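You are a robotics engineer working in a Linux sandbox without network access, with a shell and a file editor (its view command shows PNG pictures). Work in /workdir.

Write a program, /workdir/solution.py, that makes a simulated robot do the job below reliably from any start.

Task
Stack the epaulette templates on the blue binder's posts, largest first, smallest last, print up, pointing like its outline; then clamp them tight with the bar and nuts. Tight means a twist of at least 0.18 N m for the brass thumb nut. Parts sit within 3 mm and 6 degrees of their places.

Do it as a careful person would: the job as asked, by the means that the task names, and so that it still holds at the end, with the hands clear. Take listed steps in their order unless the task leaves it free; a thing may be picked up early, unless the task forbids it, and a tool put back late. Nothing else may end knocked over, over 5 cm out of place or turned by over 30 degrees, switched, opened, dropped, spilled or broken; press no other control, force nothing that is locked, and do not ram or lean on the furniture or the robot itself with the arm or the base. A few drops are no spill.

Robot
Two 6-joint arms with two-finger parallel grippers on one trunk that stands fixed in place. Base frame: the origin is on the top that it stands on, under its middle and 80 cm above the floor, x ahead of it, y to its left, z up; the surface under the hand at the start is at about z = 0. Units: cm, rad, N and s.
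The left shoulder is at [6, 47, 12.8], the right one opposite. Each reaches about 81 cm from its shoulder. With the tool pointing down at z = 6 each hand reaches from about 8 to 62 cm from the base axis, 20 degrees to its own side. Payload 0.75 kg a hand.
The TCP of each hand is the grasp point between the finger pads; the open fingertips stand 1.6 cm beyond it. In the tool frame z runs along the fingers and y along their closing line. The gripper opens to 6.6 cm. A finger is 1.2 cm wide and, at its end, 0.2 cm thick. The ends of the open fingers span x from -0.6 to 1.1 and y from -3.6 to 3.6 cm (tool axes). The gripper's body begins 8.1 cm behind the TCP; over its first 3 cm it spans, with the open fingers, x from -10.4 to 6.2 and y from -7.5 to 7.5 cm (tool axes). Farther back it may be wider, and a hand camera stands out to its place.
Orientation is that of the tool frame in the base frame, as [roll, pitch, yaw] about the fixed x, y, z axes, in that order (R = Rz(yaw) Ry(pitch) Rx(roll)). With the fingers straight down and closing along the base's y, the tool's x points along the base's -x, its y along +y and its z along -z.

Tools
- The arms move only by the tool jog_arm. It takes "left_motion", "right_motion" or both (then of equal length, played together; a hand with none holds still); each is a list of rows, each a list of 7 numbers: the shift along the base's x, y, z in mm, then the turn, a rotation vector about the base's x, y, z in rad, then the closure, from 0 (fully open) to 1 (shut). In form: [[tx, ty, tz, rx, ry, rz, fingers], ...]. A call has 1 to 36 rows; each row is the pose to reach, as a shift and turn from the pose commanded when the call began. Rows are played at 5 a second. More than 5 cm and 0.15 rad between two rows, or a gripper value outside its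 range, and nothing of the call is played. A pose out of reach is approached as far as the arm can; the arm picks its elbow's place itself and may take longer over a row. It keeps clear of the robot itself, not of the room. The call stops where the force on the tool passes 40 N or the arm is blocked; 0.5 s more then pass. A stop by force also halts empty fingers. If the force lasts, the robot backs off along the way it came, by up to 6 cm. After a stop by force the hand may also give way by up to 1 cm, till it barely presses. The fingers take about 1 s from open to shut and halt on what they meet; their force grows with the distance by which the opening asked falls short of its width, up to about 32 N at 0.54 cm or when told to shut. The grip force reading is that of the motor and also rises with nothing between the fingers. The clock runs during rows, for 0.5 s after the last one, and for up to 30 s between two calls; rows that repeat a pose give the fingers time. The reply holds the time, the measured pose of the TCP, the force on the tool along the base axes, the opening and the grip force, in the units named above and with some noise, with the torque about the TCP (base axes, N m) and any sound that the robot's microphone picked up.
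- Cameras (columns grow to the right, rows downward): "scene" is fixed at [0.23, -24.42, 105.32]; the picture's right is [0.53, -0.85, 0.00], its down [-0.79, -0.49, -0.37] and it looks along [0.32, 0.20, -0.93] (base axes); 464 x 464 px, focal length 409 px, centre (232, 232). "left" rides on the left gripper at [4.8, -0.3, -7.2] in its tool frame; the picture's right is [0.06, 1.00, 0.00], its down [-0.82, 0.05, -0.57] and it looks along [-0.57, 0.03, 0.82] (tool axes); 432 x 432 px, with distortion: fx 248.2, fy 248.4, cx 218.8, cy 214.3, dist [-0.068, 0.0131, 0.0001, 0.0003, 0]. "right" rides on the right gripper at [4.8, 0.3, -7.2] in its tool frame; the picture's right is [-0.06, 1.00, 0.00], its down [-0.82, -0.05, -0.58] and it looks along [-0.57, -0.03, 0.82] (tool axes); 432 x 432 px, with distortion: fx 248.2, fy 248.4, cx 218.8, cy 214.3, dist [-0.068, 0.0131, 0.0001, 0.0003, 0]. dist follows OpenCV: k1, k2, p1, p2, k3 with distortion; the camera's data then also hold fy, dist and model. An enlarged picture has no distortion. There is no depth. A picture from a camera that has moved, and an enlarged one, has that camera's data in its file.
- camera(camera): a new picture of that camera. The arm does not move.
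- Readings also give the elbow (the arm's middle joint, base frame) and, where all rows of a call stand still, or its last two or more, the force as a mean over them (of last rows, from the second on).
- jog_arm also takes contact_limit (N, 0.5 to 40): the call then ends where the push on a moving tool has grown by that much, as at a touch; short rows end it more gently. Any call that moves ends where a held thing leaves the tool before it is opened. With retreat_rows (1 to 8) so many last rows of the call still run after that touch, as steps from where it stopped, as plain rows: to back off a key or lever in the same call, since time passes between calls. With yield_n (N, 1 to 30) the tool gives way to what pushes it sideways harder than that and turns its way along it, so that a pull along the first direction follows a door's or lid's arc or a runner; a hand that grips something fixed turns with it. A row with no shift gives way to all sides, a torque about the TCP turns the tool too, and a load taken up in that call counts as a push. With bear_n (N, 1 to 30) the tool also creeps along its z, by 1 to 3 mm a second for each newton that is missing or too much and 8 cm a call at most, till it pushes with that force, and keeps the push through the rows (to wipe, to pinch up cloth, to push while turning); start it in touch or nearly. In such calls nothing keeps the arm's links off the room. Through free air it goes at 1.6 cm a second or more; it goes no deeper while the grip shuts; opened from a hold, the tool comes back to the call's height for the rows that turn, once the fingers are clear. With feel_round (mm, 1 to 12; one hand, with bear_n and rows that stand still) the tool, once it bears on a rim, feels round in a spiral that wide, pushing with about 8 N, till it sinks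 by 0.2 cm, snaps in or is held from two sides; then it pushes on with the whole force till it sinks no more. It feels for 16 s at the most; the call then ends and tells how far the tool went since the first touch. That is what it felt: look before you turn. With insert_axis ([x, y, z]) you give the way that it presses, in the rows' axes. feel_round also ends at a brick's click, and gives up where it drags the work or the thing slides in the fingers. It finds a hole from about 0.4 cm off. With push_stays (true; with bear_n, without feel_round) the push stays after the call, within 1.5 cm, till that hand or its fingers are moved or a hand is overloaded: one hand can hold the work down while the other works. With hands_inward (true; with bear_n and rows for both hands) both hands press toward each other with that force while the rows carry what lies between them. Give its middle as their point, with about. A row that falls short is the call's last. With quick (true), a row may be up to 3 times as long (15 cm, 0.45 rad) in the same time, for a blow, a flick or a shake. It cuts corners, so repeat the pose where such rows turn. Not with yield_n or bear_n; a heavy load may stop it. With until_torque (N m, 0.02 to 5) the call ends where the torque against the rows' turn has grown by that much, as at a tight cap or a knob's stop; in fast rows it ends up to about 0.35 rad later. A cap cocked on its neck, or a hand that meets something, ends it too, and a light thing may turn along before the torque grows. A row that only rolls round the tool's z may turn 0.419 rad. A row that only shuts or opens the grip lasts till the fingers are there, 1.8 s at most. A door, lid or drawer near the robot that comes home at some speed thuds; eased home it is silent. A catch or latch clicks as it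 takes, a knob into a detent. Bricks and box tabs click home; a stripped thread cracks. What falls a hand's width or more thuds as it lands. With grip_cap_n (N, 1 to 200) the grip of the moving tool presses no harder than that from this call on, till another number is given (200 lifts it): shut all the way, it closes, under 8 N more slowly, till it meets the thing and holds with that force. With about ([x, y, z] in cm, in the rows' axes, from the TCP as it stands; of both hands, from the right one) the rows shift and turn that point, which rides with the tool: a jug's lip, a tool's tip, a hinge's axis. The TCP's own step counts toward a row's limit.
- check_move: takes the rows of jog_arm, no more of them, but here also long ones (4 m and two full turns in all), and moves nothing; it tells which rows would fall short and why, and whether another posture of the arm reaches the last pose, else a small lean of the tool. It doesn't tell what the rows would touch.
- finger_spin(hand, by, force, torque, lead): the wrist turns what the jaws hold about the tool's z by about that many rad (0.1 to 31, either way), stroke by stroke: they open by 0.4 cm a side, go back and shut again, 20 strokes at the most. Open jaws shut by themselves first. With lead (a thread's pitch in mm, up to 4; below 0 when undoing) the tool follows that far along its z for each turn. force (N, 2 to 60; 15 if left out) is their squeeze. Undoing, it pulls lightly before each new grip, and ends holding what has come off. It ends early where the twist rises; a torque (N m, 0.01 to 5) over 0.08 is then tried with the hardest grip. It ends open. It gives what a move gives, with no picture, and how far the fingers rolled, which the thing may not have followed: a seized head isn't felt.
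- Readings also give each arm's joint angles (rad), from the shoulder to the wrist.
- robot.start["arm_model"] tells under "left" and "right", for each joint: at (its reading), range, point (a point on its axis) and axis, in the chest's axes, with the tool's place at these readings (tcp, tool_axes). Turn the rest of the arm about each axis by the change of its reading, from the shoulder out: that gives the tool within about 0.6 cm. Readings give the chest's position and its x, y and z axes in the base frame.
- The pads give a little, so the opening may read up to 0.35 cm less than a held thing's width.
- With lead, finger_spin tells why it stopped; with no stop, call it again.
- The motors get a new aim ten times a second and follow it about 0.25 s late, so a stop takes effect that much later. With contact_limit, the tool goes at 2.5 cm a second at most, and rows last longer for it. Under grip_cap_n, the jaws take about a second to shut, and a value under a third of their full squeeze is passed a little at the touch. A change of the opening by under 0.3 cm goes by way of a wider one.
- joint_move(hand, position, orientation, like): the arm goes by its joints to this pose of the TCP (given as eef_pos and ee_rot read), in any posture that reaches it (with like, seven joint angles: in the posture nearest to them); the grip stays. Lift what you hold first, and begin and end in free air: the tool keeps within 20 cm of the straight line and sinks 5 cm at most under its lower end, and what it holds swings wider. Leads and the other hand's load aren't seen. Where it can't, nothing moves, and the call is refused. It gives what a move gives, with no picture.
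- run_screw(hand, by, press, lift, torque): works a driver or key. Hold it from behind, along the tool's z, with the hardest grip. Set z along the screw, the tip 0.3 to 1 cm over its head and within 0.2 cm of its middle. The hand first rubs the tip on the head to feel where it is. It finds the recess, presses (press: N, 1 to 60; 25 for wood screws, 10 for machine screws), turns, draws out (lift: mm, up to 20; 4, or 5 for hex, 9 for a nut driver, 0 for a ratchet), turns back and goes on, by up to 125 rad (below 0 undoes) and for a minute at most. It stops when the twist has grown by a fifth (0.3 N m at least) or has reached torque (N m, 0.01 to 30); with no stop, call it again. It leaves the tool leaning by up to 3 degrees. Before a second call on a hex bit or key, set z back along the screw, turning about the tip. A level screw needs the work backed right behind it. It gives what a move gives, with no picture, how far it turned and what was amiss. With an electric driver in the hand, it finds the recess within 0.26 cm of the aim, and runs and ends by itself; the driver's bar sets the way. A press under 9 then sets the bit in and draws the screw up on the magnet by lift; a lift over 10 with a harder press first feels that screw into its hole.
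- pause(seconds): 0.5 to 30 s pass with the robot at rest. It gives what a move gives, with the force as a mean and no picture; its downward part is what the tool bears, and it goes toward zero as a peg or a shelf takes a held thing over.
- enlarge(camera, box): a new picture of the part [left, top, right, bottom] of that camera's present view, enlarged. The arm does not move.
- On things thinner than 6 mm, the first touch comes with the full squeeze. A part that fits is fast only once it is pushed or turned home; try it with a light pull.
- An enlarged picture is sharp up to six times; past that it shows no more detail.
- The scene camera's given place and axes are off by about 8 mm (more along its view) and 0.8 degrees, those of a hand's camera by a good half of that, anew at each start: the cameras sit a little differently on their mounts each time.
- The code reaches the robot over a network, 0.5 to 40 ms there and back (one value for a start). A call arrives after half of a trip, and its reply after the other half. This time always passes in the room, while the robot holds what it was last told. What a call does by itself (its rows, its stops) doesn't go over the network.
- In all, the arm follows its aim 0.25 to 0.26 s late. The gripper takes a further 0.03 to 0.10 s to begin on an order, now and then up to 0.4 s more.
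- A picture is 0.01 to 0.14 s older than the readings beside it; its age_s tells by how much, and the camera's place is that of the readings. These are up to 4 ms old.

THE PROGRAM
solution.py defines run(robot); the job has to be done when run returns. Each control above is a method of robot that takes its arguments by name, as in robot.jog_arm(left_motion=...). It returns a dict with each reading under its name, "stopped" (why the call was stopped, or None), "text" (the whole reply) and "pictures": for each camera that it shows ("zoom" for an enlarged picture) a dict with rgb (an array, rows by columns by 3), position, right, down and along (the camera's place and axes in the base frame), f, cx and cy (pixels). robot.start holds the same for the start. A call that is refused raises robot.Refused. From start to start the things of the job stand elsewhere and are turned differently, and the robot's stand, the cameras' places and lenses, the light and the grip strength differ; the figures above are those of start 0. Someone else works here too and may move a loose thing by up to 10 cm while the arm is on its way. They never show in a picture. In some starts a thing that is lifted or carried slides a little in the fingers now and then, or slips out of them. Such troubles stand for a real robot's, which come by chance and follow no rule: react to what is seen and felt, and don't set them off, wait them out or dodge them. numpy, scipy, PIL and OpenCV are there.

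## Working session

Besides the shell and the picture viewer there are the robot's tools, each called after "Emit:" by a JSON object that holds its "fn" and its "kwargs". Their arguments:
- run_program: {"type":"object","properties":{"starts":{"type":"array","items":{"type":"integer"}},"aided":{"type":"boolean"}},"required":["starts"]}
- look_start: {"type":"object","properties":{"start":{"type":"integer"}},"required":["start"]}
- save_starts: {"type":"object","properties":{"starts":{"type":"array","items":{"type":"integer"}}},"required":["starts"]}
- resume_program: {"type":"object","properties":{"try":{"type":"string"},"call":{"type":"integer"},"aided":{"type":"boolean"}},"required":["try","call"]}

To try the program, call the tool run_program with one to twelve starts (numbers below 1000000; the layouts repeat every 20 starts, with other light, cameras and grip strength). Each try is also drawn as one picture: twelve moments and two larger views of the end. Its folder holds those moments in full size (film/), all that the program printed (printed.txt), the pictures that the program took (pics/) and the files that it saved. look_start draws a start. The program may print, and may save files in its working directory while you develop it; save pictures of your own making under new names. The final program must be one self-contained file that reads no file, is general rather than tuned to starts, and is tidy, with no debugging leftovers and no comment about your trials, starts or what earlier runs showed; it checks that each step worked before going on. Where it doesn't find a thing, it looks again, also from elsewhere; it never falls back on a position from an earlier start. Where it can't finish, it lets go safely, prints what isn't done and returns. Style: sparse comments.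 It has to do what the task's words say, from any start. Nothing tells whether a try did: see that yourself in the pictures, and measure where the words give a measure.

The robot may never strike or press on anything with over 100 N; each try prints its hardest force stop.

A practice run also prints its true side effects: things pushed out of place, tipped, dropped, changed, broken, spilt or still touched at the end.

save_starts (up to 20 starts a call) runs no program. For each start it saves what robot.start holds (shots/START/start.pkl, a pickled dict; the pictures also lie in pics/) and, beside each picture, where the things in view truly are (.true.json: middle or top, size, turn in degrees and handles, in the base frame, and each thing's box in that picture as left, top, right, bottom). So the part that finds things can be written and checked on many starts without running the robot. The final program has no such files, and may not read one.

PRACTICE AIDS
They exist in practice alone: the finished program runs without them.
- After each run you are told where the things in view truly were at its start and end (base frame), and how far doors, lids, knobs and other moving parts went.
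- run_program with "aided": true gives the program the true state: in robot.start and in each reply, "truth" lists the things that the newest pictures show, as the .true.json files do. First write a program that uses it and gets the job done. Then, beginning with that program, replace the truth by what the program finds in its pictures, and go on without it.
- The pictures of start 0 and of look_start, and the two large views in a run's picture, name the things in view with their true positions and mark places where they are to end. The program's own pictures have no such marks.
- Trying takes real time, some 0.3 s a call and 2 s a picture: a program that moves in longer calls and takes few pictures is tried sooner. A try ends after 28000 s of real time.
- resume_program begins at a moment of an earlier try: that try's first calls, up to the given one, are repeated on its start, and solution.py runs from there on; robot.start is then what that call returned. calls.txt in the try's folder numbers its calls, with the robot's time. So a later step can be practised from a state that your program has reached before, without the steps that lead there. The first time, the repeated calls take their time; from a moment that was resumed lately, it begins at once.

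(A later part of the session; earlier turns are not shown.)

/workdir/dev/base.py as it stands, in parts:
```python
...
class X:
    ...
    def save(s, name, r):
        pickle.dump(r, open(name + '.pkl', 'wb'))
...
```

Emit:
{"fn": "run_program", "kwargs": {"starts": [0], "aided": true}}

```text
start 0: the program ran to its end; ended at 21 s after 25 calls; force stops 0; side effects: none; picture: runs/003_start0/film.png
truly, at the start (base frame, cm): epaulette template middle [26.5, 35.8, 1.9], turned -90.0 degrees; epaulette template middle [18.5, -7.8, 1.9], turned -90.0 degrees; epaulette template middle [34.5, -7.8, 1.9], turned -90.0 degrees; epaulette template middle [18.5, 35.8, 1.9], turned -90.0 degrees; epaulette template middle [34.5, 35.8, 1.9], turned -90.0 degrees; epaulette template middle [26.5, -7.8, 1.9], turned -90.0 degrees; clamp bar middle [19.0, 14.0, 2.1], turned -90.0 degrees; brass thumb nut middle [45.3, 23.6, 0.7], turned -75.0 degrees; brass thumb nut middle [20.5, 2.4, 1.6], turned -94.0 degrees; cuff tab pattern middle [48.5, -37.9, 0.1], turned 90.0 degrees; waist tab pattern middle [49.5, -37.2, 0.3], turned 90.0 degrees; pocket facing pattern middle [49.2, -37.1, 0.2], turned 90.0 degrees; foil wrapped pen middle [55.9, -46.2, 0.5], turned 172.0 degrees; amber ballpoint pen middle [55.6, -47.2, 0.4], turned 173.0 degrees; blank pattern card middle [26.2, -36.5, 0.1], turned 90.0 degrees; pocket flap pattern middle [51.0, -32.9, 0.4], turned 90.0 degrees
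truly, at the end (base frame, cm): epaulette template middle [26.5, 35.8, 1.9], turned -90.0 degrees; epaulette template middle [18.5, -7.8, 1.9], turned -90.0 degrees; epaulette template middle [34.5, -7.8, 1.9], turned -90.0 degrees; epaulette template middle [18.5, 35.8, 1.9], turned -90.0 degrees; epaulette template middle [34.5, 35.8, 1.9], turned -90.0 degrees; epaulette template middle [26.5, -7.8, 1.9], turned -90.0 degrees; clamp bar middle [19.0, 14.0, 2.1], turned -90.0 degrees; brass thumb nut middle [45.3, 23.6, 0.7], turned -75.0 degrees; brass thumb nut middle [20.5, 2.4, 1.6], turned -94.0 degrees; template binder middle [29.5, 14.0, 3.9], turned -90.0 degrees; template board middle [26.5, 14.0, 0.9], turned -90.0 degrees; cuff tab pattern middle [48.5, -37.9, 0.1], turned 90.0 degrees; waist tab pattern middle [49.5, -37.2, 0.3], turned 90.0 degrees; pocket facing pattern middle [49.2, -37.1, 0.2], turned 90.0 degrees; foil wrapped pen middle [55.9, -46.2, 0.5], turned 172.0 degrees; amber ballpoint pen middle [55.6, -47.2, 0.4], turned 173.0 degrees
]
right_width: 6.61
right_finger_force: 0.1
right_joint angles: [-0.002, -0.065, 0.0, 1.733, -0.002, 1.492, 0.003]
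right_elbow: [9.99, -46.99, 43.09]
left joints allow a turn about the tool's z of: [0.0, -6.109]
chest position: [-0.01, -0.01, 12.81]
chest axes: [[1.0, 0.0, 0.0], [0.0, 1.0, 0.0], [0.0, 0.0, 1.0]]
[{'name': 'epaulette template', 'centre': [26.5, 35.8, 1.9], 'size': [13.8, 5.5, 0.4], 'yaw': -90.0, 'tilt': 0, 'foot_top_z': [1.7, 2.1]}, {'name': 'epaulette template', 'centre': [18.5, -7.8, 1.9], 'size': [13.2, 5.2, 0.4], 'yaw': -90.0, 'tilt': 0, 'foot_top_z': [1.7, 2.1]}, {'name': 'epaulette template', 'centre': [34.5, -7.8, 1.9], 'size': [12.6, 4.9, 0.4], 'yaw': -90.0, 'tilt': 0, 'foot_top_z': [1.7, 2.1]}, {'name': 'epaulette template', 'centre': [18.5, 35.8, 1.9], 'size': [12.0, 4.6, 0.4], 'yaw': -90.0, 'tilt': 0, 'foot_top_z': [1.7, 2.1]}, {'name': 'epaulette template', 'centre': [34.5, 35.8, 1.9], 'size': [11.4, 4.3, 0.4], 'yaw': -90.0, 'tilt': 0, 'foot_top_z': [1.7, 2.1]}, {'name': 'epaulette template', 'centre': [26.5, -7.8, 1.9], 'size': [10.8, 4.0, 0.4], 'yaw': -90.0, 'tilt': 0, 'foot_top_z': [1.7, 2.1]}, {'name': 'clamp bar', 'centre': [19.0, 14.0, 2.1], 'size': [9.4, 2.6, 0.8], 'yaw': -90.0, 'tilt': 0, 'foot_top_z': [1.7, 2.5]}, {'name': 'brass thumb nut', 'centre': [45.3, 23.6, 0.7], 'size': [2.8, 2.8, 1.4], 'yaw': -75.0, 'tilt': 0, 'foot_top_z': [0.0, 1.4]}, {'name': 'brass thumb nut', 'centre': [20.5, 2.4, 1.6], 'size': [2.8, 2.8, 1.4], 'yaw': -94.0, 'tilt': 0, 'foot_top_z': [0.9, 2.3]}, {'name': 'template binder', 'centre': [29.5, 14.0, 3.9], 'size': [16.0, 8.0, 6.0], 'yaw': -90.0, 'tilt': 0, 'foot_top_z': [0.9, 6.9]}, {'name': 'template board', 'centre': [26.5, 14.0, 0.9], 'size': [61.0, 23.6, 1.7], 'yaw': -90.0, 'tilt': 0, 'foot_top_z': [0.0, 1.7]}, {'name': 'cuff tab pattern', 'centre': [48.5, -37.9, 0.1], 'size': [13.6, 8.9, 0.1], 'yaw': 90.0, 'tilt': 0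, 'foot_top_z': [0.0, 0.1]}, {'name': 'waist tab pattern', 'centre': [49.5, -37.2, 0.3], 'size': [18.4, 9.1, 0.1], 'yaw': 90.0, 'tilt': 0, 'foot_top_z': [0.2, 0.4]}, {'name': 'pocket facing pattern', 'centre': [49.2, -37.1, 0.2], 'size': [20.2, 11.4, 0.1], 'yaw': 90.0, 'tilt': 0, 'foot_top_z': [0.1, 0.2]}, {'name': 'foil wrapped pen', 'centre': [55.9, -46.2, 0.5], 'size': [11.4, 1.3, 1.0], 'yaw': 172.0, 'tilt': 0, 'foot_top_z': [0.0, 1.0]}, {'name': 'amber ballpoint pen', 'centre': [55.6, -47.2, 0.4], 'size': [11.1, 0.7, 0.7], 'yaw': 173.0, 'tilt': 0, 'foot_top_z': [0.0, 0.8]}]
```

```bash
cd /workdir; ls runs/003_start0 runs/003_start0/pics; cut -c1-400 runs/003_start0/printed.txt | head -90; cat runs/003_start0/calls.txt | cut -c1-200 | head -30
```

```text
runs/003_start0:
a0.pkl
a1.pkl
a2.pkl
a3.pkl
a4.pkl
a5.pkl
calls.txt
film
film.png
pics
printed.txt
solution.py
z0.pkl
z1.pkl
z4.pkl

runs/003_start0/pics:
000_left.json
000_left.png
000_right.json
000_right.png
000_scene.json
000_scene.png
004_left.json
004_left.png
005_zoom.json
005_zoom.png
010_left.json
010_left.png
011_zoom.json
011_zoom.png
016_left.json
016_left.png
020_left.json
020_left.png
025_left.json
025_left.png
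026_zoom.json
026_zoom.png
028_left.json
028_left.png
  goto left [29.5 14.  14. ] err [-0.38  0.33 -0.3 ] [ 0.893  0.286 -0.036] F [-0.8, 2.8, -0.4] None t 2.3 pics []
  goto left [29.5 14.  14. ] err [-0.15 -0.05 -0.16] [ 0.091 -0.287 -0.034] F [-1.7, 2.3, -0.1] None t 3.0 pics []
  goto left [29.5 14.  14. ] err [ 0.05 -0.08  0.06] [-0.378 -0.     0.034] F [-1.8, 1.8, -0.5] None t 3.8 pics []
t: 3.8
left_eef_pos: [29.55, 13.92, 14.06]
left_ee_rot: [-3.135, 0.0, -3.141]
left_force: [-1.8, 1.8, -0.5]
left_torque: [-0.03, -0.06, 0.02]
left_width: 6.61
left_finger_force: 0.1
left_joint angles: [0.949, 0.185, 0.0, 1.627, 0.005, 1.325, 0.949]
left_elbow: [12.61, 37.71, 41.2]
right_eef_pos: [39.48, -47.07, 20.19]
right_ee_rot: [-3.14, -0.019, 3.137]
right_force: [-0.1, 0.2, 0.4]
right_torque: [-0.02, 0.0, 0.0]
right_width: 6.61
right_finger_force: 0.0
right_joint angles: [-0.002, -0.065, 0.0, 1.733, -0.002, 1.492, 0.003]
right_elbow: [9.99, -46.99, 43.09]
left joints allow a turn about the tool's z of: [4.014, -2.094]
chest position: [-0.01, -0.01, 12.81]
chest axes: [[1.0, 0.0, 0.0], [0.0, 1.0, 0.0], [0.0, 0.0, 1.0]]
dict_keys(['stopped', 'text', 't', 'left_eef_pos', 'left_ee_rot', 'left_force', 'left_torque', 'left_width', 'left_finger_force', 'left_joint angles', 'left_elbow', 'right_eef_pos', 'right_ee_rot', 'right_force', 'right_torque', 'right_width', 'right_finger_force', 'right_joint angles', 'right_elbow', "left joints allow a turn about the tool's z of", 'chest position', 'chest axes', 'truth', 'pictu
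taken
dict_keys(['stopped', 'text', 'taken', 'truth', 'pictures'])
1.93 times; it has an f, cx and cy of its own
{'position': array([24.83, 13.69, 21.24]), 'right': array([-0.059,  0.998, -0.006]), 'down': array([0.817, 0.052, 0.574]), 'along': array([ 0.573,  0.029, -0.819]), 'f': 477.9, 'cx': 221.9, 'cy': 309.8, 'age_s': 0.121, 'rgb': (432, 432, 3)}
  goto left [29.5 14.  11. ] err [ 0.24 -0.17  0.59] [-0.289  1.294  0.18 ] F [0.1, -0.5, 1.0] None t 6.9 pics []
  goto left [29.5 14.  11. ] err [ 0.34  0.17 -0.23] [0.115 0.55  0.012] F [0.8, -0.8, 0.5] None t 7.6 pics []
  goto left [29.5 14.  11. ] err [-0.07 -0.06 -0.38] [ 0.401  0.205 -0.217] F [1.3, -1.3, 0.1] None t 8.3 pics []
  goto left [29.5 14.  11. ] err [-0.25  0.13  0.06] [ 1.737  0.869 40.725] F [-0.4, 0.3, 0.2] None t 12.9 pics []
  goto left [29.5 14.  11. ] err [-0.3   0.18  0.06] [ 2.012  0.969 40.61 ] F [-0.4, 1.1, -1.6] None t 13.7 pics []
  goto left [29.5 14.  11. ] err [-0.39  0.01  0.04] [ 1.775  0.422 39.974] F [0.5, 1.2, 0.1] None t 14.4 pics []
  goto left [26.5 35.8  8. ] err [  2.53 -21.8    3.06] [ 1.985  0.181 39.568] F [0.5, -0.6, 0.3] None t 15.1 pics []
  goto left [26.5 35.8  8. ] err [  2.43 -21.65   2.83] [ 2.299  0.168 39.506] F [1.9, -1.6, 0.4] None t 15.8 pics []
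  goto left [26.5 35.8  8. ] err [  2.34 -21.43   2.54] [ 2.618 -0.033 39.268] F [1.7, -2.0, 0.0] None t 16.5 pics []
  goto left [20.5  2.4 10. ] err [ 8.13 11.86  0.54] [  2.001  -2.752 128.549] F [1.5, -1.4, -0.6] None t 17.2 pics []
  goto left [20.5  2.4  6. ] err [ 7.99 11.8   4.55] [  2.058  -2.784 128.318] F [1.6, -0.6, -0.4] None t 17.9 pics []
  goto left [20.5  2.4  6. ] err [ 7.79 11.56  4.55] [  1.43   -3.049 127.514] F [1.3, -2.8, 0.0] None t 18.7 pics []
t: 21.0
left_eef_pos: [28.27, 13.97, 10.55]
left_ee_rot: [-3.112, 0.036, -0.918]
left_force: [0.8, -1.1, -1.1]
left_mean force: [0.92, -1.38, 0.03]
left_torque: [0.01, -0.01, -0.02]
left_width: 0.0
left_finger_force: 24.9
left_joint angles: [0.991, 0.222, 0.0, 1.696, -0.028, 1.26, -3.061]
left_elbow: [12.8, 36.59, 40.79]
right_eef_pos: [39.48, -47.08, 20.18]
right_ee_rot: [-3.14, -0.019, 3.137]
right_force: [0.4, 0.1, -0.3]
right_mean force: [-0.02, 0.18, -0.11]
right_torque: [-0.01, 0.05, -0.01]
right_width: 6.61
right_finger_force: 0.1
right_joint angles: [-0.002, -0.065, 0.0, 1.733, -0.002, 1.492, 0.003]
right_elbow: [9.99, -46.99, 43.09]
left joints allow a turn about the tool's z of: [0.0, -6.109]
chest position: [-0.01, -0.01, 12.81]
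chest axes: [[1.0, 0.0, 0.0], [0.0, 1.0, 0.0], [0.0, 0.0, 1.0]]
[{'name': 'epaulette template', 'centre': [26.5, 35.8, 1.9], 'size': [13.8, 5.5, 0.4], 'yaw': -90.0, 'tilt': 0, 'foot_top_z': [1.7, 2.1]}, {'name': 'epaulette template', 'centre': [18.5, -7.8, 1.9], 'size': [13.2, 5.2, 0.4], 'yaw': -90.0, 'tilt': 0, 'foot_top_z': [1.7, 2.1]}, {'name': 'epaulette template', 'centre': [34.5, -7.8, 1.9], 'size': [12.6, 4.9, 0.4], 'yaw': -90.0, 'tilt': 0, 'foot_top_z'
1 2.3 s jog_arm
2 3.0 s jog_arm
3 3.8 s jog_arm
4 3.8 s camera
5 3.8 s enlarge
6 6.9 s jog_arm
7 7.6 s jog_arm
8 8.3 s jog_arm
9 8.3 s camera
10 8.3 s enlarge
11 12.9 s jog_arm
12 13.7 s jog_arm
13 14.4 s jog_arm
14 14.4 s camera
15 15.1 s jog_arm
16 15.8 s jog_arm
17 16.5 s jog_arm
18 16.5 s camera
19 17.2 s jog_arm
20 17.9 s jog_arm
21 18.7 s jog_arm
22 18.7 s camera
23 18.7 s enlarge
24 21.0 s jog_arm
25 21.0 s camera
```

```bash
cd /workdir; cat > dev/mont.py <<'E'
import sys
from PIL import Image
out=sys.argv[1]; cols=int(sys.argv[2]); sz=int(sys.argv[3]); fs=sys.argv[4:]
rows=(len(fs)+cols-1)//cols
im=Image.new('RGB',(sz*cols,sz*rows))
for i,f in enumerate(fs):
    a=Image.open(f).convert('RGB'); k=sz/max(a.size)
    im.paste(a.resize((int(a.size[0]*k),int(a.size[1]*k)),Image.LANCZOS),((i%cols)*sz,(i//cols)*sz))
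im.save(out)
E
P=runs/003_start0/pics; python3 dev/mont.py /tmp/m.png 3 560 $P/004_left.png $P/005_zoom.png $P/010_left.png $P/011_zoom.png $P/016_left.png $P/028_left.png
```

```text
(no output)
```

View /tmp/m.png

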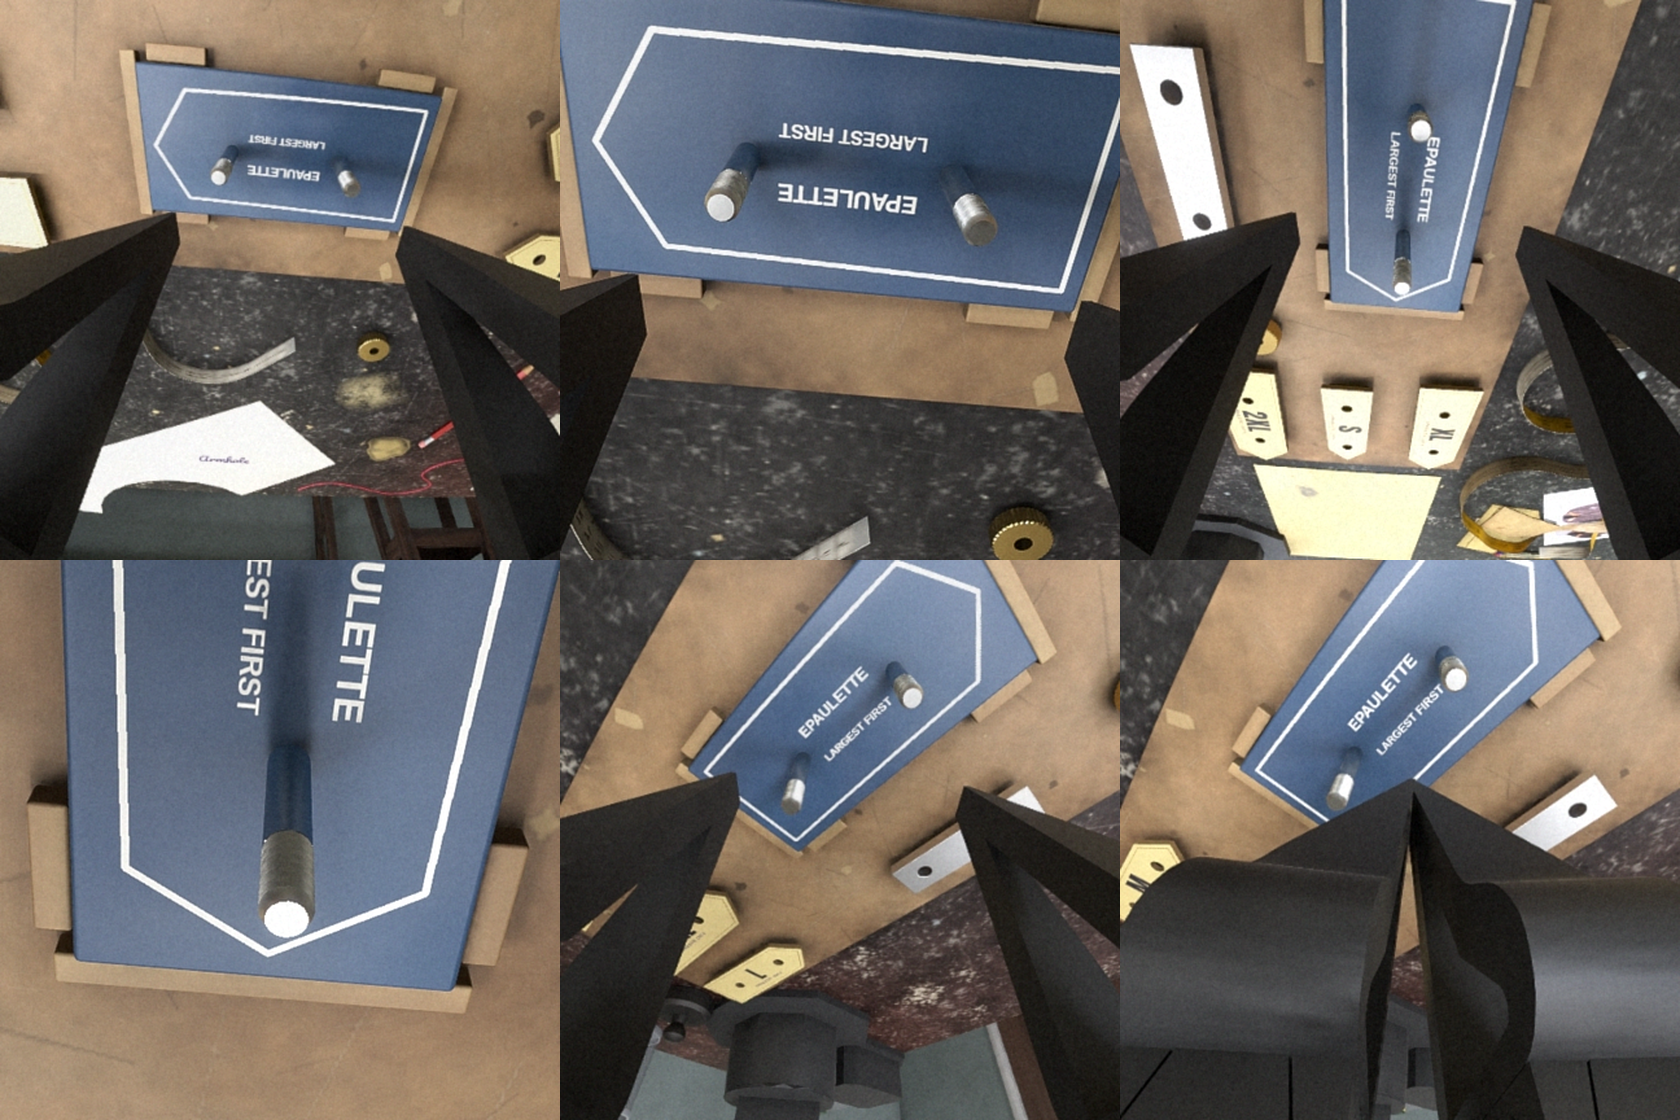

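```bash
cd /workdir; cat > dev/base.py <<'E'
import numpy as np, cv2, pickle
from scipy.spatial.transform import Rotation as Rot
np.set_printoptions(precision=3, suppress=True, linewidth=160)
DOWN = np.diag([-1.0, 1.0, -1.0])

def ori(yaw, lx=0.0, ly=0.0):
    return Rot.from_rotvec([lx, ly, 0]).as_matrix() @ Rot.from_rotvec([0, 0, yaw]).as_matrix() @ DOWN

class X:
    """open loop: tracks the commanded pose, logs everything"""
    def __init__(s, robot):
        s.r = robot; s.last = robot.start; s.grip = {'left': 0.0, 'right': 0.0}; s.log = []
        s.cmd = {h: np.array(list(s.last[h + '_eef_pos']) + [0, 0, 0.0]) for h in ('left', 'right')}
        s.log.append(dict(kind='start', arm_model=robot.start['arm_model'], read=s.read()))
    def read(s):
        return {k: v for k, v in s.last.items() if k not in ('pictures', 'text', 'arm_model')}
    def rows(s, h, path):
        c = s.cmd[h]; R0 = ori(*c[3:])
        return [[float(v) for v in list((p[:3] - c[:3]) * 10) + list(Rot.from_matrix(ori(*p[3:]) @ R0.T).as_rotvec()) + [s.grip[h]]] for p in path]
    def play(s, h, path, **k):
        path = [np.array(p, float) for p in path]
        s.last = s.r.jog_arm(**{h + '_motion': s.rows(h, path)}, **k)
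        s.cmd[h] = path[-1]
        s.log.append(dict(kind='move', hand=h, cmd=path[-1].copy(), read=s.read()))
        if s.last['stopped']: print('STOP', path[-1], s.last['stopped'])
    def go(s, h, p, hold=0, **k):
        p = np.array(p, float); c = s.cmd[h]
        n = max(1, int(np.ceil(max(np.linalg.norm(p[:3] - c[:3]) / 3, np.linalg.norm(p[3:] - c[3:]) / 0.13))))
        s.play(h, [c + (p - c) * (i + 1) / n for i in range(n)] + [p] * hold, **k)
    def shot(s, cam, tag, box=None):
        r = s.r.camera(camera=cam) if box is None else s.r.enlarge(camera=cam, box=box)
        pic = r['pictures'][cam if box is None else 'zoom']
        s.log.append(dict(kind='pic', cam=cam, tag=tag, pic=pic, read=s.read(), cmd=s.cmd.get(cam), truth=r.get('truth'))); return pic
    def done(s):
        pickle.dump(s.log, open('log.pkl', 'wb'))
E
cat dev/base.py > solution.py; cat >> solution.py <<'E'

def run(robot):
    x = X(robot)
    h = 'left'; H = np.pi / 2
    try:
        x.go(h, [32, 14, 16, 0, 0, 0]); x.shot(h, 'b')
        x.go(h, [30, 14, 12, 0, 0, 0.5]); x.shot(h, 'btop'); x.shot(h, 'btopz', [60, 40, 380, 360])
        x.go(h, [20.5, 2.4, 9, 0, 0, 0])
        x.go(h, [22, 2.4, 7, 0, 0, -0.4]); x.shot(h, 'nutside'); x.shot(h, 'nutsidez', [150, 60, 290, 200])
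        x.go(h, [19, 14, 9, 0, 0, 0.5]); x.shot(h, 'bar')
        x.go(h, [20, 14, 9, 0, 0, -0.5]); x.shot(h, 'postside');  x.shot(h, 'postsidez', [120, 100, 320, 300])
        x.go(h, [26.5, 35.8, 12, 0, 0, 0.5]); x.shot(h, 'ttop')
        x.go(h, [26.5, 35.8, 8, 0, 0, -0.4]); x.shot(h, 'tside')
        x.go(h, [26.5, 35.8, 12, H, -0.44, 0]); x.shot(h, 'tlean')
        P = np.array([29.5, 14, 10, H, -0.44, 0])
        x.go(h, P + [0, 0, 4, 0, 0, 0]); x.shot(h, 'b')
        for d in ([0, 0, 3, 0, 0, 0], [3, 0, 0, 0, 0, 0], [-3, 0, 0, 0, 0, 0], [0, 3, 0, 0, 0, 0], [0, -3, 0, 0, 0, 0], [0, 0, 0, .3, 0, 0], [0, 0, 0, -.3, 0, 0], [0, 0, 0, 0, .2, 0], [0, 0, 0, 0, 0, .2], [0, 0, 0, 0, 0, -.2]):
            x.go(h, P + d); x.shot(h, 'b')
            x.go(h, P); x.shot(h, 'b')
        for ax in range(3):
            for sg in (1, -1, -1, 1):
                for i in range(6):
                    c = x.cmd[h].copy(); c[ax] += 0.15 * sg; x.go(h, c)
        for yaw in (H, 0.8, 0, -0.8, -H):
            x.go(h, [29.5, 14, 12, yaw, 0, 0]); x.shot(h, 'b')
        x.go(h, [30, 40, 25, 0, 0, 0])
        h = 'right'
        x.go(h, [26.5, -7.8, 20, -H, 0.44, 0]); x.shot(h, 't')
        x.go(h, [26.5, -7.8, 9, -H, 0.44, 0]); x.shot(h, 't')
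        P = np.array([29.5, 14, 10, -H, 0.52, 0])
        x.go(h, [26.5, -7.8, 13, -H, 0.44, 0])
        x.go(h, P + [0, 0, 2, 0, 0, 0]); x.shot(h, 'b')
        for d in ([3, 0, 0, 0, 0, 0], [-3, 0, 0, 0, 0, 0], [0, -3, 0, 0, 0, 0]):
            x.go(h, P + d); x.shot(h, 'b')
            x.go(h, P); x.shot(h, 'b')
        for ax in range(3):
            for sg in (1, -1, -1, 1):
                for i in range(6):
                    c = x.cmd[h].copy(); c[ax] += 0.15 * sg; x.go(h, c)
        for g in (0.2, 0.4, 0.6, 0.8):
            x.grip[h] = g; x.go(h, x.cmd[h]); x.shot(h, 'grip'); print(g, x.last['right_width'])
    finally:
        x.done()
E
```

```text
(no output)
```

Emit:
{"fn": "run_program", "kwargs": {"starts": [0]}}

```text
start 0: the program ran to its end; ended at 168 s after 244 calls; force stops 0; side effects: none; picture: runs/004_start0/film.png
truly, at the start (base frame, cm): epaulette template middle [26.5, 35.8, 1.9], turned -90.0 degrees; epaulette template middle [18.5, -7.8, 1.9], turned -90.0 degrees; epaulette template middle [34.5, -7.8, 1.9], turned -90.0 degrees; epaulette template middle [18.5, 35.8, 1.9], turned -90.0 degrees; epaulette template middle [34.5, 35.8, 1.9], turned -90.0 degrees; epaulette template middle [26.5, -7.8, 1.9], turned -90.0 degrees; clamp bar middle [19.0, 14.0, 2.1], turned -90.0 degrees; brass thumb nut middle [45.3, 23.6, 0.7], turned -75.0 degrees; brass thumb nut middle [20.5, 2.4, 1.6], turned -94.0 degrees; cuff tab pattern middle [48.5, -37.9, 0.1], turned 90.0 degrees; waist tab pattern middle [49.5, -37.2, 0.3], turned 90.0 degrees; pocket facing pattern middle [49.2, -37.1, 0.2], turned 90.0 degrees; foil wrapped pen middle [55.9, -46.2, 0.5], turned 172.0 degrees; amber ballpoint pen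 middle [55.6, -47.2, 0.4], turned 173.0 degrees; blank pattern card middle [26.2, -36.5, 0.1], turned 90.0 degrees; pocket flap pattern middle [51.0, -32.9, 0.4], turned 90.0 degrees
truly, at the end (base frame, cm): epaulette template middle [26.5, 35.8, 1.9], turned -90.0 degrees; epaulette template middle [18.5, -7.8, 1.9], turned -90.0 degrees; epaulette template middle [34.5, -7.8, 1.9], turned -90.0 degrees; epaulette template middle [18.5, 35.8, 1.9], turned -90.0 degrees; epaulette template middle [34.5, 35.8, 1.9], turned -90.0 degrees; epaulette template middle [26.5, -7.8, 1.9], turned -90.0 degrees; clamp bar middle [19.0, 14.0, 2.1], turned -90.0 degrees; brass thumb nut middle [45.3, 23.6, 0.7], turned -75.0 degrees; brass thumb nut middle [25.7, 0.6, 1.6], turned -93.0 degrees; template binder middle [29.5, 14.0, 3.9], turned -90.0 degrees; template board middle [26.5, 14.0, 0.9], turned -90.0 degrees; rubber stamp middle [38.0, 51.0, 3.9], turned 115.0 degrees; iron pattern weight middle [19.0, 50.0, 2.4], turned 90.0 degrees; iron pattern weight middle [26.5, 54.5, 2.4], turned 90.0 degrees; eraser middle [50.0, 50.0, 0.6], turned 140.0 degrees; pen pot middle [20.0, 64.0, 4.9], turned 90.0 degrees
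0.2 5.31
0.4 4.0
0.6 2.61
0.8 1.3
```

```bash
cd /workdir; ls runs; cat runs/004*/printed.txt | cut -c1-300; python3 -c "
import pickle,cv2,glob
L=pickle.load(open(glob.glob('runs/004*/log.pkl')[0],'rb'))
i=0
for e in L:
    if e['kind']=='pic':
        cv2.imwrite(f'/tmp/p{i}.png',e['pic']['rgb'][...,::-1]); print(i,e['tag'],end='; '); i+=1
"; python3 dev/mont.py /tmp/m.png 3 540 /tmp/p{2,4,5,7,8,9}.png
```

```text
002_start1
003_start0
004_start0
0.2 5.31
0.4 4.0
0.6 2.61
0.8 1.3
0 b; 1 btop; 2 btopz; 3 nutside; 4 nutsidez; 5 bar; 6 postside; 7 postsidez; 8 ttop; 9 tside; 10 tlean; 11 b; 12 b; 13 b; 14 b; 15 b; 16 b; 17 b; 18 b; 19 b; 20 b; 21 b; 22 b; 23 b; 24 b; 25 b; 26 b; 27 b; 28 b; 29 b; 30 b; 31 b; 32 b; 33 b; 34 b; 35 b; 36 b; 37 t; 38 t; 39 b; 40 b; 41 b; 42 b; 43 b; 44 b; 45 b; 46 grip; 47 grip; 48 grip; 49 grip; 
```

View /tmp/m.png

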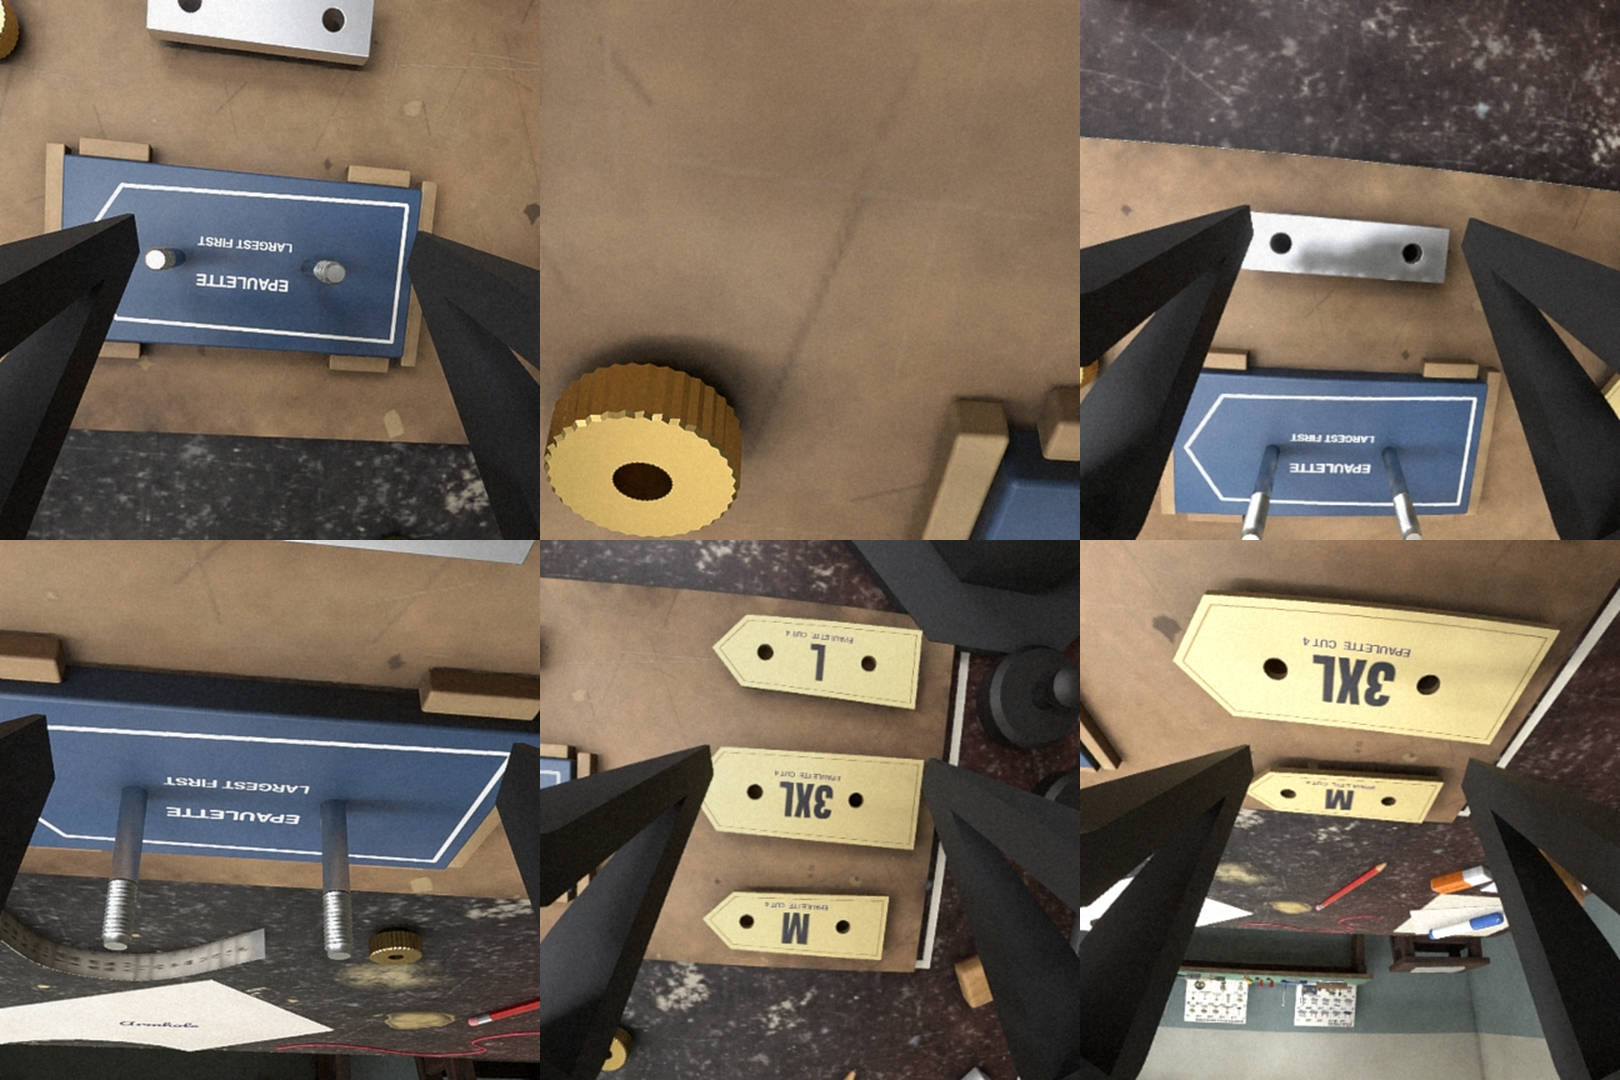

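```bash
cd /workdir; cat > dev/kin.py <<'E'
import numpy as np
from scipy.spatial.transform import Rotation as Rot
J=[0,1,3,4,5,6]
class Kin:
    def __init__(s, m):
        s.at=np.array(m['at'])[J]; s.pt=np.array(m['point'])[J]+[0,0,12.8]; s.ax=np.array(m['axis'])[J]
        s.ax/=np.linalg.norm(s.ax,axis=1)[:,None]
        s.tcp=np.array(m['tcp'])+[0,0,12.8]; s.R=Rot.from_matrix(np.array(m['tool_axes']).T).as_matrix(); s.rng=np.array(m['range'])[J]
    def fk(s,q,jac=False):
        R=np.eye(3); t=np.zeros(3); A=[];P=[]
        for i in range(6):
            A.append(R@s.ax[i]); P.append(R@s.pt[i]+t)
            Ri=Rot.from_rotvec(s.ax[i]*(q[i]-s.at[i])).as_matrix()
            t=t+R@(s.pt[i]-Ri@s.pt[i]); R=R@Ri
        p=R@s.tcp+t
        if jac:
            A=np.array(A);P=np.array(P)
            return p,R@s.R,np.vstack([np.cross(A,p-P).T,A.T])
        return p,R@s.R
    def ik(s,p,R,q):
        q=np.array(q,float)
        for i in range(30):
            p0,R0,Jm=s.fk(q,True)
            e=np.r_[p-p0,Rot.from_matrix(R@R0.T).as_rotvec()]
            if np.abs(e).max()<1e-6: break
            d=np.linalg.solve(Jm,e); q+=d*min(1,0.3/np.abs(d).max())
        return q
E
cat > /tmp/a.py <<'E'
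import sys; sys.path.insert(0,'/workdir/dev')
from base import *; from kin import *
L=pickle.load(open('runs/004_start0/log.pkl','rb'))
K={h:Kin(L[0]['arm_model'][h]) for h in ('left','right')}
np.set_printoptions(precision=1,suppress=True,linewidth=200,formatter={'float':'{:6.1f}'.format})
n=0
for e in L:
    if e['kind']!='move': continue
    n+=1
    h=e['hand']; r=e['read']; q=np.array(r[h+'_joint angles'])[J]
    p=np.array(r[h+'_eef_pos']); R=Rot.from_euler('xyz',r[h+'_ee_rot']).as_matrix()
    qm=K[h].ik(p,R,q); qc=K[h].ik(e['cmd'][:3],ori(*e['cmd'][3:]),q)
    if n in range(9,43) or n in range(78,92) or n in range(116,132): print(n,h[0],e['cmd'][:3],'dp',(p-e['cmd'][:3])*10,'dq mrad',(qm-qc)*1000,'F',np.array(r[h+'_force']))
E
python3 /tmp/a.py
```

```text
9 l [  26.5   35.8   12.0] dp [  -5.2    0.6   -1.2] dq mrad [   6.1   -4.3    4.9  -11.2   14.5    1.8] F [  -1.1   -0.5   -0.3]
10 l [  29.5   14.0   14.0] dp [  -3.8    5.9   -3.3] dq mrad [  -4.4   -6.1   14.4   -2.0   15.1   -3.4] F [  -0.8    0.9   -0.5]
11 l [  29.5   14.0   13.0] dp [   0.2    3.0    3.0] dq mrad [  -5.4   -7.9   -2.7   -5.8   15.8    6.2] F [  -0.1    0.3    0.9]
12 l [  29.5   14.0   10.0] dp [  -0.4    3.0    3.1] dq mrad [  -5.0   -9.4   -1.3   -6.0   17.3    2.7] F [   0.4   -1.6    0.8]
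13 l [  32.5   14.0   10.0] dp [  -4.5    5.8   -3.6] dq mrad [  -2.3   -5.1   14.9   -7.6   13.4    6.2] F [  -0.5    2.0    0.0]
14 l [  29.5   14.0   10.0] dp [   0.1    1.5   -4.3] dq mrad [  -4.1   15.9   -9.8   -4.9   20.6   -0.3] F [   1.5   -1.8   -0.5]
15 l [  26.5   14.0   10.0] dp [   0.8    1.9   -4.0] dq mrad [  -6.6   15.0   -8.8   -3.5   19.8   -5.2] F [   1.8   -1.3   -0.6]
16 l [  29.5   14.0   10.0] dp [  -4.7    6.2   -3.3] dq mrad [  -1.0   -8.2   17.4   -9.0   11.2    7.2] F [  -2.2    1.8    0.3]
17 l [  29.5   17.0   10.0] dp [  -1.0    0.4   -4.1] dq mrad [   3.0   14.1   -7.2  -11.6   13.0   13.1] F [   1.7   -1.5   -0.8]
18 l [  29.5   14.0   10.0] dp [  -4.6    5.9   -3.9] dq mrad [  -3.5   -4.7   15.9   -1.4   13.8   -3.8] F [  -1.0    1.4   -0.3]
19 l [  29.5   11.0   10.0] dp [  -4.1    6.1   -4.3] dq mrad [  -3.9   -3.0   14.7   -0.4   15.4   -6.5] F [  -0.1    1.9   -0.8]
20 l [  29.5   14.0   10.0] dp [  -1.4    0.4   -7.8] dq mrad [   2.5   21.5   -4.8   -6.4    9.7    4.6] F [   1.4   -1.8    0.4]
21 l [  29.5   14.0   10.0] dp [  -3.0    0.8   -6.7] dq mrad [   2.3   17.1   -2.5   -1.3   14.8  -10.3] F [   1.4   -1.7   -1.3]
22 l [  29.5   14.0   10.0] dp [  -3.1    1.3   -6.8] dq mrad [   2.7   16.0   -1.3   -4.3   14.5   11.1] F [   1.5   -1.1   -0.4]
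23 l [  29.5   14.0   10.0] dp [  -2.6    1.5   -7.0] dq mrad [   2.3   16.6   -1.8   -6.8   14.0   12.8] F [   1.0   -0.4    0.0]
24 l [  29.5   14.0   10.0] dp [  -3.0    1.2   -6.7] dq mrad [   2.7   15.7   -1.1   -4.0   13.6   -0.9] F [   1.3   -0.7   -0.2]
25 l [  29.5   14.0   10.0] dp [  -2.1    4.5   -2.3] dq mrad [  -4.7   -2.4    9.8    2.6    9.7   -4.4] F [  -0.8    1.8   -0.9]
26 l [  29.5   14.0   10.0] dp [  -0.9    0.4   -5.4] dq mrad [   0.0   20.0  -11.9   -6.6   21.4    4.1] F [   1.7   -1.7   -1.0]
27 l [  29.5   14.0   10.0] dp [  -4.5    3.7   -2.8] dq mrad [   1.7   -3.5   12.8   -5.8    7.6    6.5] F [  -0.7    1.4   -1.1]
28 l [  29.5   14.0   10.0] dp [  -0.1    1.5   -5.3] dq mrad [  -8.8   19.8   -9.8    8.8   24.2  -17.1] F [   2.6   -1.3   -0.2]
29 l [  29.5   14.0   10.0] dp [  -0.1    2.0   -5.4] dq mrad [  -5.6   16.0   -8.4    2.5   22.8   -7.2] F [   1.4   -1.3    0.1]
30 l [  29.5   14.0   10.0] dp [  -4.6    4.0   -3.6] dq mrad [   5.3   -4.6   14.0  -14.2    5.0   11.0] F [  -1.6    1.2    0.8]
31 l [  29.6   14.0   10.0] dp [  -5.7    3.1   -3.5] dq mrad [   6.4   -3.4   12.7   -8.2    8.2    7.0] F [  -2.6    1.0   -0.3]
32 l [  29.8   14.0   10.0] dp [  -5.3    3.0   -3.8] dq mrad [   5.7   -1.9   11.9   -7.8    7.8    5.8] F [  -1.2    1.1   -0.5]
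33 l [  29.9   14.0   10.0] dp [  -5.0    3.0   -2.7] dq mrad [   5.1   -3.1    9.3   -9.2   11.5    7.3] F [  -1.4    1.9   -0.2]
34 l [  30.1   14.0   10.0] dp [  -6.1    3.6   -2.9] dq mrad [   6.1   -6.4   14.2   -8.9    9.6    7.5] F [  -0.7    1.7    0.0]
35 l [  30.2   14.0   10.0] dp [  -5.8    3.6   -3.5] dq mrad [   5.5   -4.8   14.5   -8.0    8.1    5.7] F [  -1.8    1.1   -0.2]
36 l [  30.4   14.0   10.0] dp [  -5.5    3.4   -3.6] dq mrad [   5.2   -3.6   13.3   -8.0    8.1    5.4] F [  -1.2    0.9   -0.1]
37 l [  30.2   14.0   10.0] dp [  -3.9    3.3   -3.5] dq mrad [   2.1   -0.2    8.5   -7.6   10.6    2.8] F [  -0.1    0.2    0.2]
38 l [  30.1   14.0   10.0] dp [  -2.4    3.2   -3.5] dq mrad [  -0.8    3.1    4.2   -7.2   12.6    0.2] F [  -0.9    0.5   -0.6]
39 l [  29.9   14.0   10.0] dp [  -0.9    2.3   -3.1] dq mrad [  -2.4    6.5   -1.2   -5.7   13.0   -1.7] F [   1.1   -0.9    0.5]
40 l [  29.8   14.0   10.0] dp [   0.1    1.8   -3.1] dq mrad [  -3.5    9.6   -5.2   -5.7   14.3   -2.4] F [   1.2   -0.9   -0.4]
41 l [  29.6   14.0   10.0] dp [   0.3    1.0   -3.3] dq mrad [  -2.3   12.1   -7.6   -6.0   13.8   -1.2] F [   0.0   -2.5    0.0]
42 l [  29.5   14.0   10.0] dp [  -0.2    1.7   -5.0] dq mrad [  -3.0   15.1   -6.2   -5.7   15.7   -1.4] F [   2.1   -1.3   -0.4]
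78 l [  29.5   14.0   10.0] dp [  -2.5    0.0   -5.6] dq mrad [   5.4   16.2   -5.9   -8.7   13.9    8.8] F [   1.8   -2.2   -0.7]
79 l [  29.5   14.0   10.2] dp [  -2.5    0.7   -6.5] dq mrad [   3.2   15.6   -1.1   -4.0    9.7    2.3] F [   1.1   -1.9    0.3]
80 l [  29.5   14.0   10.3] dp [  -3.5    1.2   -7.8] dq mrad [   3.2   17.6    0.4   -2.2   12.8   -0.9] F [   0.4   -0.4    0.0]
81 l [  29.5   14.0   10.5] dp [  -3.6    2.3   -8.7] dq mrad [   1.4   17.4    3.5   -2.0   12.8   -1.6] F [   1.5   -1.4   -0.7]
82 l [  29.5   14.0   10.6] dp [  -4.2    3.3   -9.0] dq mrad [   0.9   15.5    6.5   -2.9   14.1   -4.5] F [   1.3    0.2   -0.9]
83 l [  29.5   14.0   10.8] dp [  -4.6    3.7  -10.0] dq mrad [   0.8   16.7    8.2   -2.7   14.3   -5.5] F [  -0.2    0.7   -1.3]
84 l [  29.5   14.0   10.9] dp [  -4.9    4.1  -11.0] dq mrad [   0.4   17.5   10.5   -1.5   13.2   -8.5] F [  -0.1    0.2   -1.1]
85 l [  29.5   14.0   10.8] dp [  -4.8    4.1   -9.0] dq mrad [   0.6   14.2    7.2   -4.7   18.3   -4.2] F [   0.1   -1.7   -1.1]
86 l [  29.5   14.0   10.6] dp [  -4.4    3.8   -7.3] dq mrad [   0.7   11.5    4.9   -6.1   19.8   -0.8] F [   0.8   -0.6   -1.0]
87 l [  29.5   14.0   10.5] dp [  -3.3    3.2   -5.6] dq mrad [  -0.5   10.5    0.6   -6.3   21.3   -1.2] F [   0.0   -0.7   -0.5]
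88 l [  29.5   14.0   10.3] dp [  -2.5    2.3   -4.0] dq mrad [   0.2    8.5   -1.7   -6.9   18.7    2.9] F [  -1.0   -0.9    0.7]
89 l [  29.5   14.0   10.2] dp [  -2.0    1.5   -1.8] dq mrad [   1.7    4.9   -4.5   -9.9   18.4   10.0] F [   0.5   -0.8   -0.2]
90 l [  29.5   14.0   10.0] dp [  -1.5    0.9   -0.3] dq mrad [   0.9    2.7   -5.8   -6.8   17.3    6.4] F [  -0.5   -0.7    1.1]
91 l [  29.5   14.0    9.8] dp [  -1.1    0.4    1.2] dq mrad [   1.3   -0.6   -6.1   -6.6   14.9    7.6] F [   0.9   -0.5    1.6]
116 r [  29.5   14.0   10.0] dp [   1.0   -6.1   -6.8] dq mrad [  -4.6    2.3    8.7   -5.5   20.0   10.4] F [  -1.7   -4.9   -0.1]
117 r [  29.5   11.0   10.0] dp [  -2.0   -0.7  -19.0] dq mrad [   2.9   38.6  -18.8   -6.2   22.7   13.4] F [   1.3    3.4    0.1]
118 r [  29.5   14.0   10.0] dp [  -0.5   -4.1   -8.2] dq mrad [  -2.2    7.8    4.4   -1.2   16.4    2.2] F [  -1.6   -4.0   -0.8]
119 r [  29.6   14.0   10.0] dp [  -1.5   -3.1   -8.3] dq mrad [   0.1   13.1   -6.0   -3.0   23.0    6.2] F [  -1.8   -4.7   -0.6]
120 r [  29.8   14.0   10.0] dp [  -2.7   -2.0   -7.9] dq mrad [   2.9   16.1  -13.0   -4.9   26.2    8.5] F [  -1.8   -5.0   -0.8]
121 r [  29.9   14.0   10.0] dp [  -3.9   -2.1   -7.8] dq mrad [   4.1   11.0   -3.0   -2.9   20.0    7.7] F [  -1.2   -3.9    0.0]
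122 r [  30.1   14.0   10.0] dp [  -3.1   -2.8   -8.0] dq mrad [   3.5    9.5   -0.3   -6.4   19.2   12.0] F [  -2.1   -4.0   -1.1]
123 r [  30.2   14.0   10.0] dp [  -3.1   -2.6   -8.5] dq mrad [   3.6   13.3   -6.4   -6.8   23.7   14.5] F [  -2.2   -4.6   -0.9]
124 r [  30.4   14.0   10.0] dp [  -3.0   -2.4   -8.5] dq mrad [   3.3   12.7   -4.7   -5.5   20.9   13.4] F [  -2.7   -4.4   -0.1]
125 r [  30.2   14.0   10.0] dp [  -1.5   -2.4   -8.5] dq mrad [   0.6   17.4  -13.5   -3.8   26.0    9.4] F [  -1.8   -2.6   -0.1]
126 r [  30.1   14.0   10.0] dp [   0.4   -2.0   -8.6] dq mrad [  -1.6   21.5  -20.2   -4.4   26.2    9.1] F [   1.8    2.0    0.8]
127 r [  29.9   14.0   10.0] dp [   1.6   -2.4  -10.2] dq mrad [  -4.2   25.7  -23.5   -2.1   28.6    5.6] F [   1.6    0.8   -0.3]
128 r [  29.8   14.0   10.0] dp [   3.1   -3.0  -12.8] dq mrad [  -6.6   27.2  -18.0   -1.6   22.7    3.5] F [   1.2    3.2    1.1]
129 r [  29.6   14.0   10.0] dp [   3.2   -2.5  -14.0] dq mrad [  -7.1   34.0  -27.4    0.2   28.5    1.1] F [   1.9    3.6    0.6]
130 r [  29.5   14.0   10.0] dp [   3.6   -3.6  -16.7] dq mrad [  -8.3   34.9  -21.5    0.1   27.1    0.6] F [   1.9    3.5    0.9]
131 r [  29.4   14.0   10.0] dp [   3.4   -3.4  -18.7] dq mrad [  -7.7   40.3  -26.2   -1.2   30.3    1.7] F [   2.2    4.5   -0.6]
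```

```bash
cd /workdir; cat > dev/cam.py <<'E'
import numpy as np, cv2
from scipy.spatial.transform import Rotation as Rot
class Cam:
    def __init__(s,pic):
        s.rgb=pic['rgb']; s.p=np.array(pic['position'],float)
        s.R=Rot.from_matrix(np.array([pic['right'],pic['down'],pic['along']]).T).as_matrix()
        s.K=np.array([[pic['f'],0,pic['cx']-0.5],[0,pic.get('fy',pic['f']),pic['cy']-0.5],[0,0,1.]]); s.d=np.array(pic.get('dist',np.zeros(5)),float)
    def px(s,Pc):
        x=Pc[...,0]/Pc[...,2]; y=Pc[...,1]/Pc[...,2]; r=x*x+y*y; k1,k2,p1,p2,k3=s.d
        g=1+r*(k1+r*(k2+r*k3))
        return np.stack([s.K[0,0]*(x*g+2*p1*x*y+p2*(r+2*x*x))+s.K[0,2], s.K[1,1]*(y*g+p1*(r+2*y*y)+2*p2*x*y)+s.K[1,2]],-1)
    def proj(s,P): return s.px((np.asarray(P,float)-s.p)@s.R)
    def rect(s,c,half,z,k=30,R=None,p=None):
        xs=np.arange(-half[0],half[0],1/k); ys=np.arange(-half[1],half[1],1/k)
        X,Y=np.meshgrid(xs+c[0],ys+c[1]); P=np.stack([X,Y,X*0+z],-1)
        uv=(s.proj(P) if R is None else s.px(P@R.T+p)).astype(np.float32)
        return cv2.remap(s.rgb,uv[...,0],uv[...,1],cv2.INTER_CUBIC)
E
cat > /tmp/a.py <<'E'
import sys; sys.path.insert(0,'/workdir/dev')
from base import *; from cam import *
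L=[e for e in pickle.load(open('runs/004_start0/log.pkl','rb')) if e['kind']=='pic']
c=Cam(pickle.load(open('runs/003_start0/a0.pkl','rb'))['pictures']['left'])
k=432/560
uv=np.array([[136,62],[442,96],[403,232],[153,212]])*k
P=np.array([[8,-4,0],[-8,-4,0],[-8,4,0],[8,4,0]],float)
ok,r,t=cv2.solvePnP(P,uv,c.K,c.d,flags=cv2.SOLVEPNP_IPPE); R=cv2.Rodrigues(r)[0]; t=t.ravel()
print('binder in read base',c.R@t+c.p, Rot.from_matrix(c.R@R).as_euler('xyz',degrees=True))
a=c.rect([0,0],[9,5],0,50,R,t)[::-1]
c=Cam(L[8]['pic']); k=432/540
b=c.rect([26.5,35.8],[13,9],2.1,35)
b=np.rot90(b)[:, ::-1]
cv2.imwrite('/tmp/a.png',a[...,::-1]); cv2.imwrite('/tmp/b.png',b[...,::-1])
im=np.zeros((910,1540,3),np.uint8); im[:a.shape[0],:a.shape[1]]=a; im[:b.shape[0],900:900+b.shape[1]]=b; 
d=cv2.resize(L[10]['pic']['rgb'],(410,410)); im[500:,:410]=d;  im[500:,420:830]=cv2.resize(L[13]['pic']['rgb'],(410,410))
cv2.imwrite('/tmp/m.png',im[...,::-1])
E
python3 /tmp/a.py
```

```text
binder in read base [29.61  13.894  2.401] [  3.273   1.837 -91.355]
```

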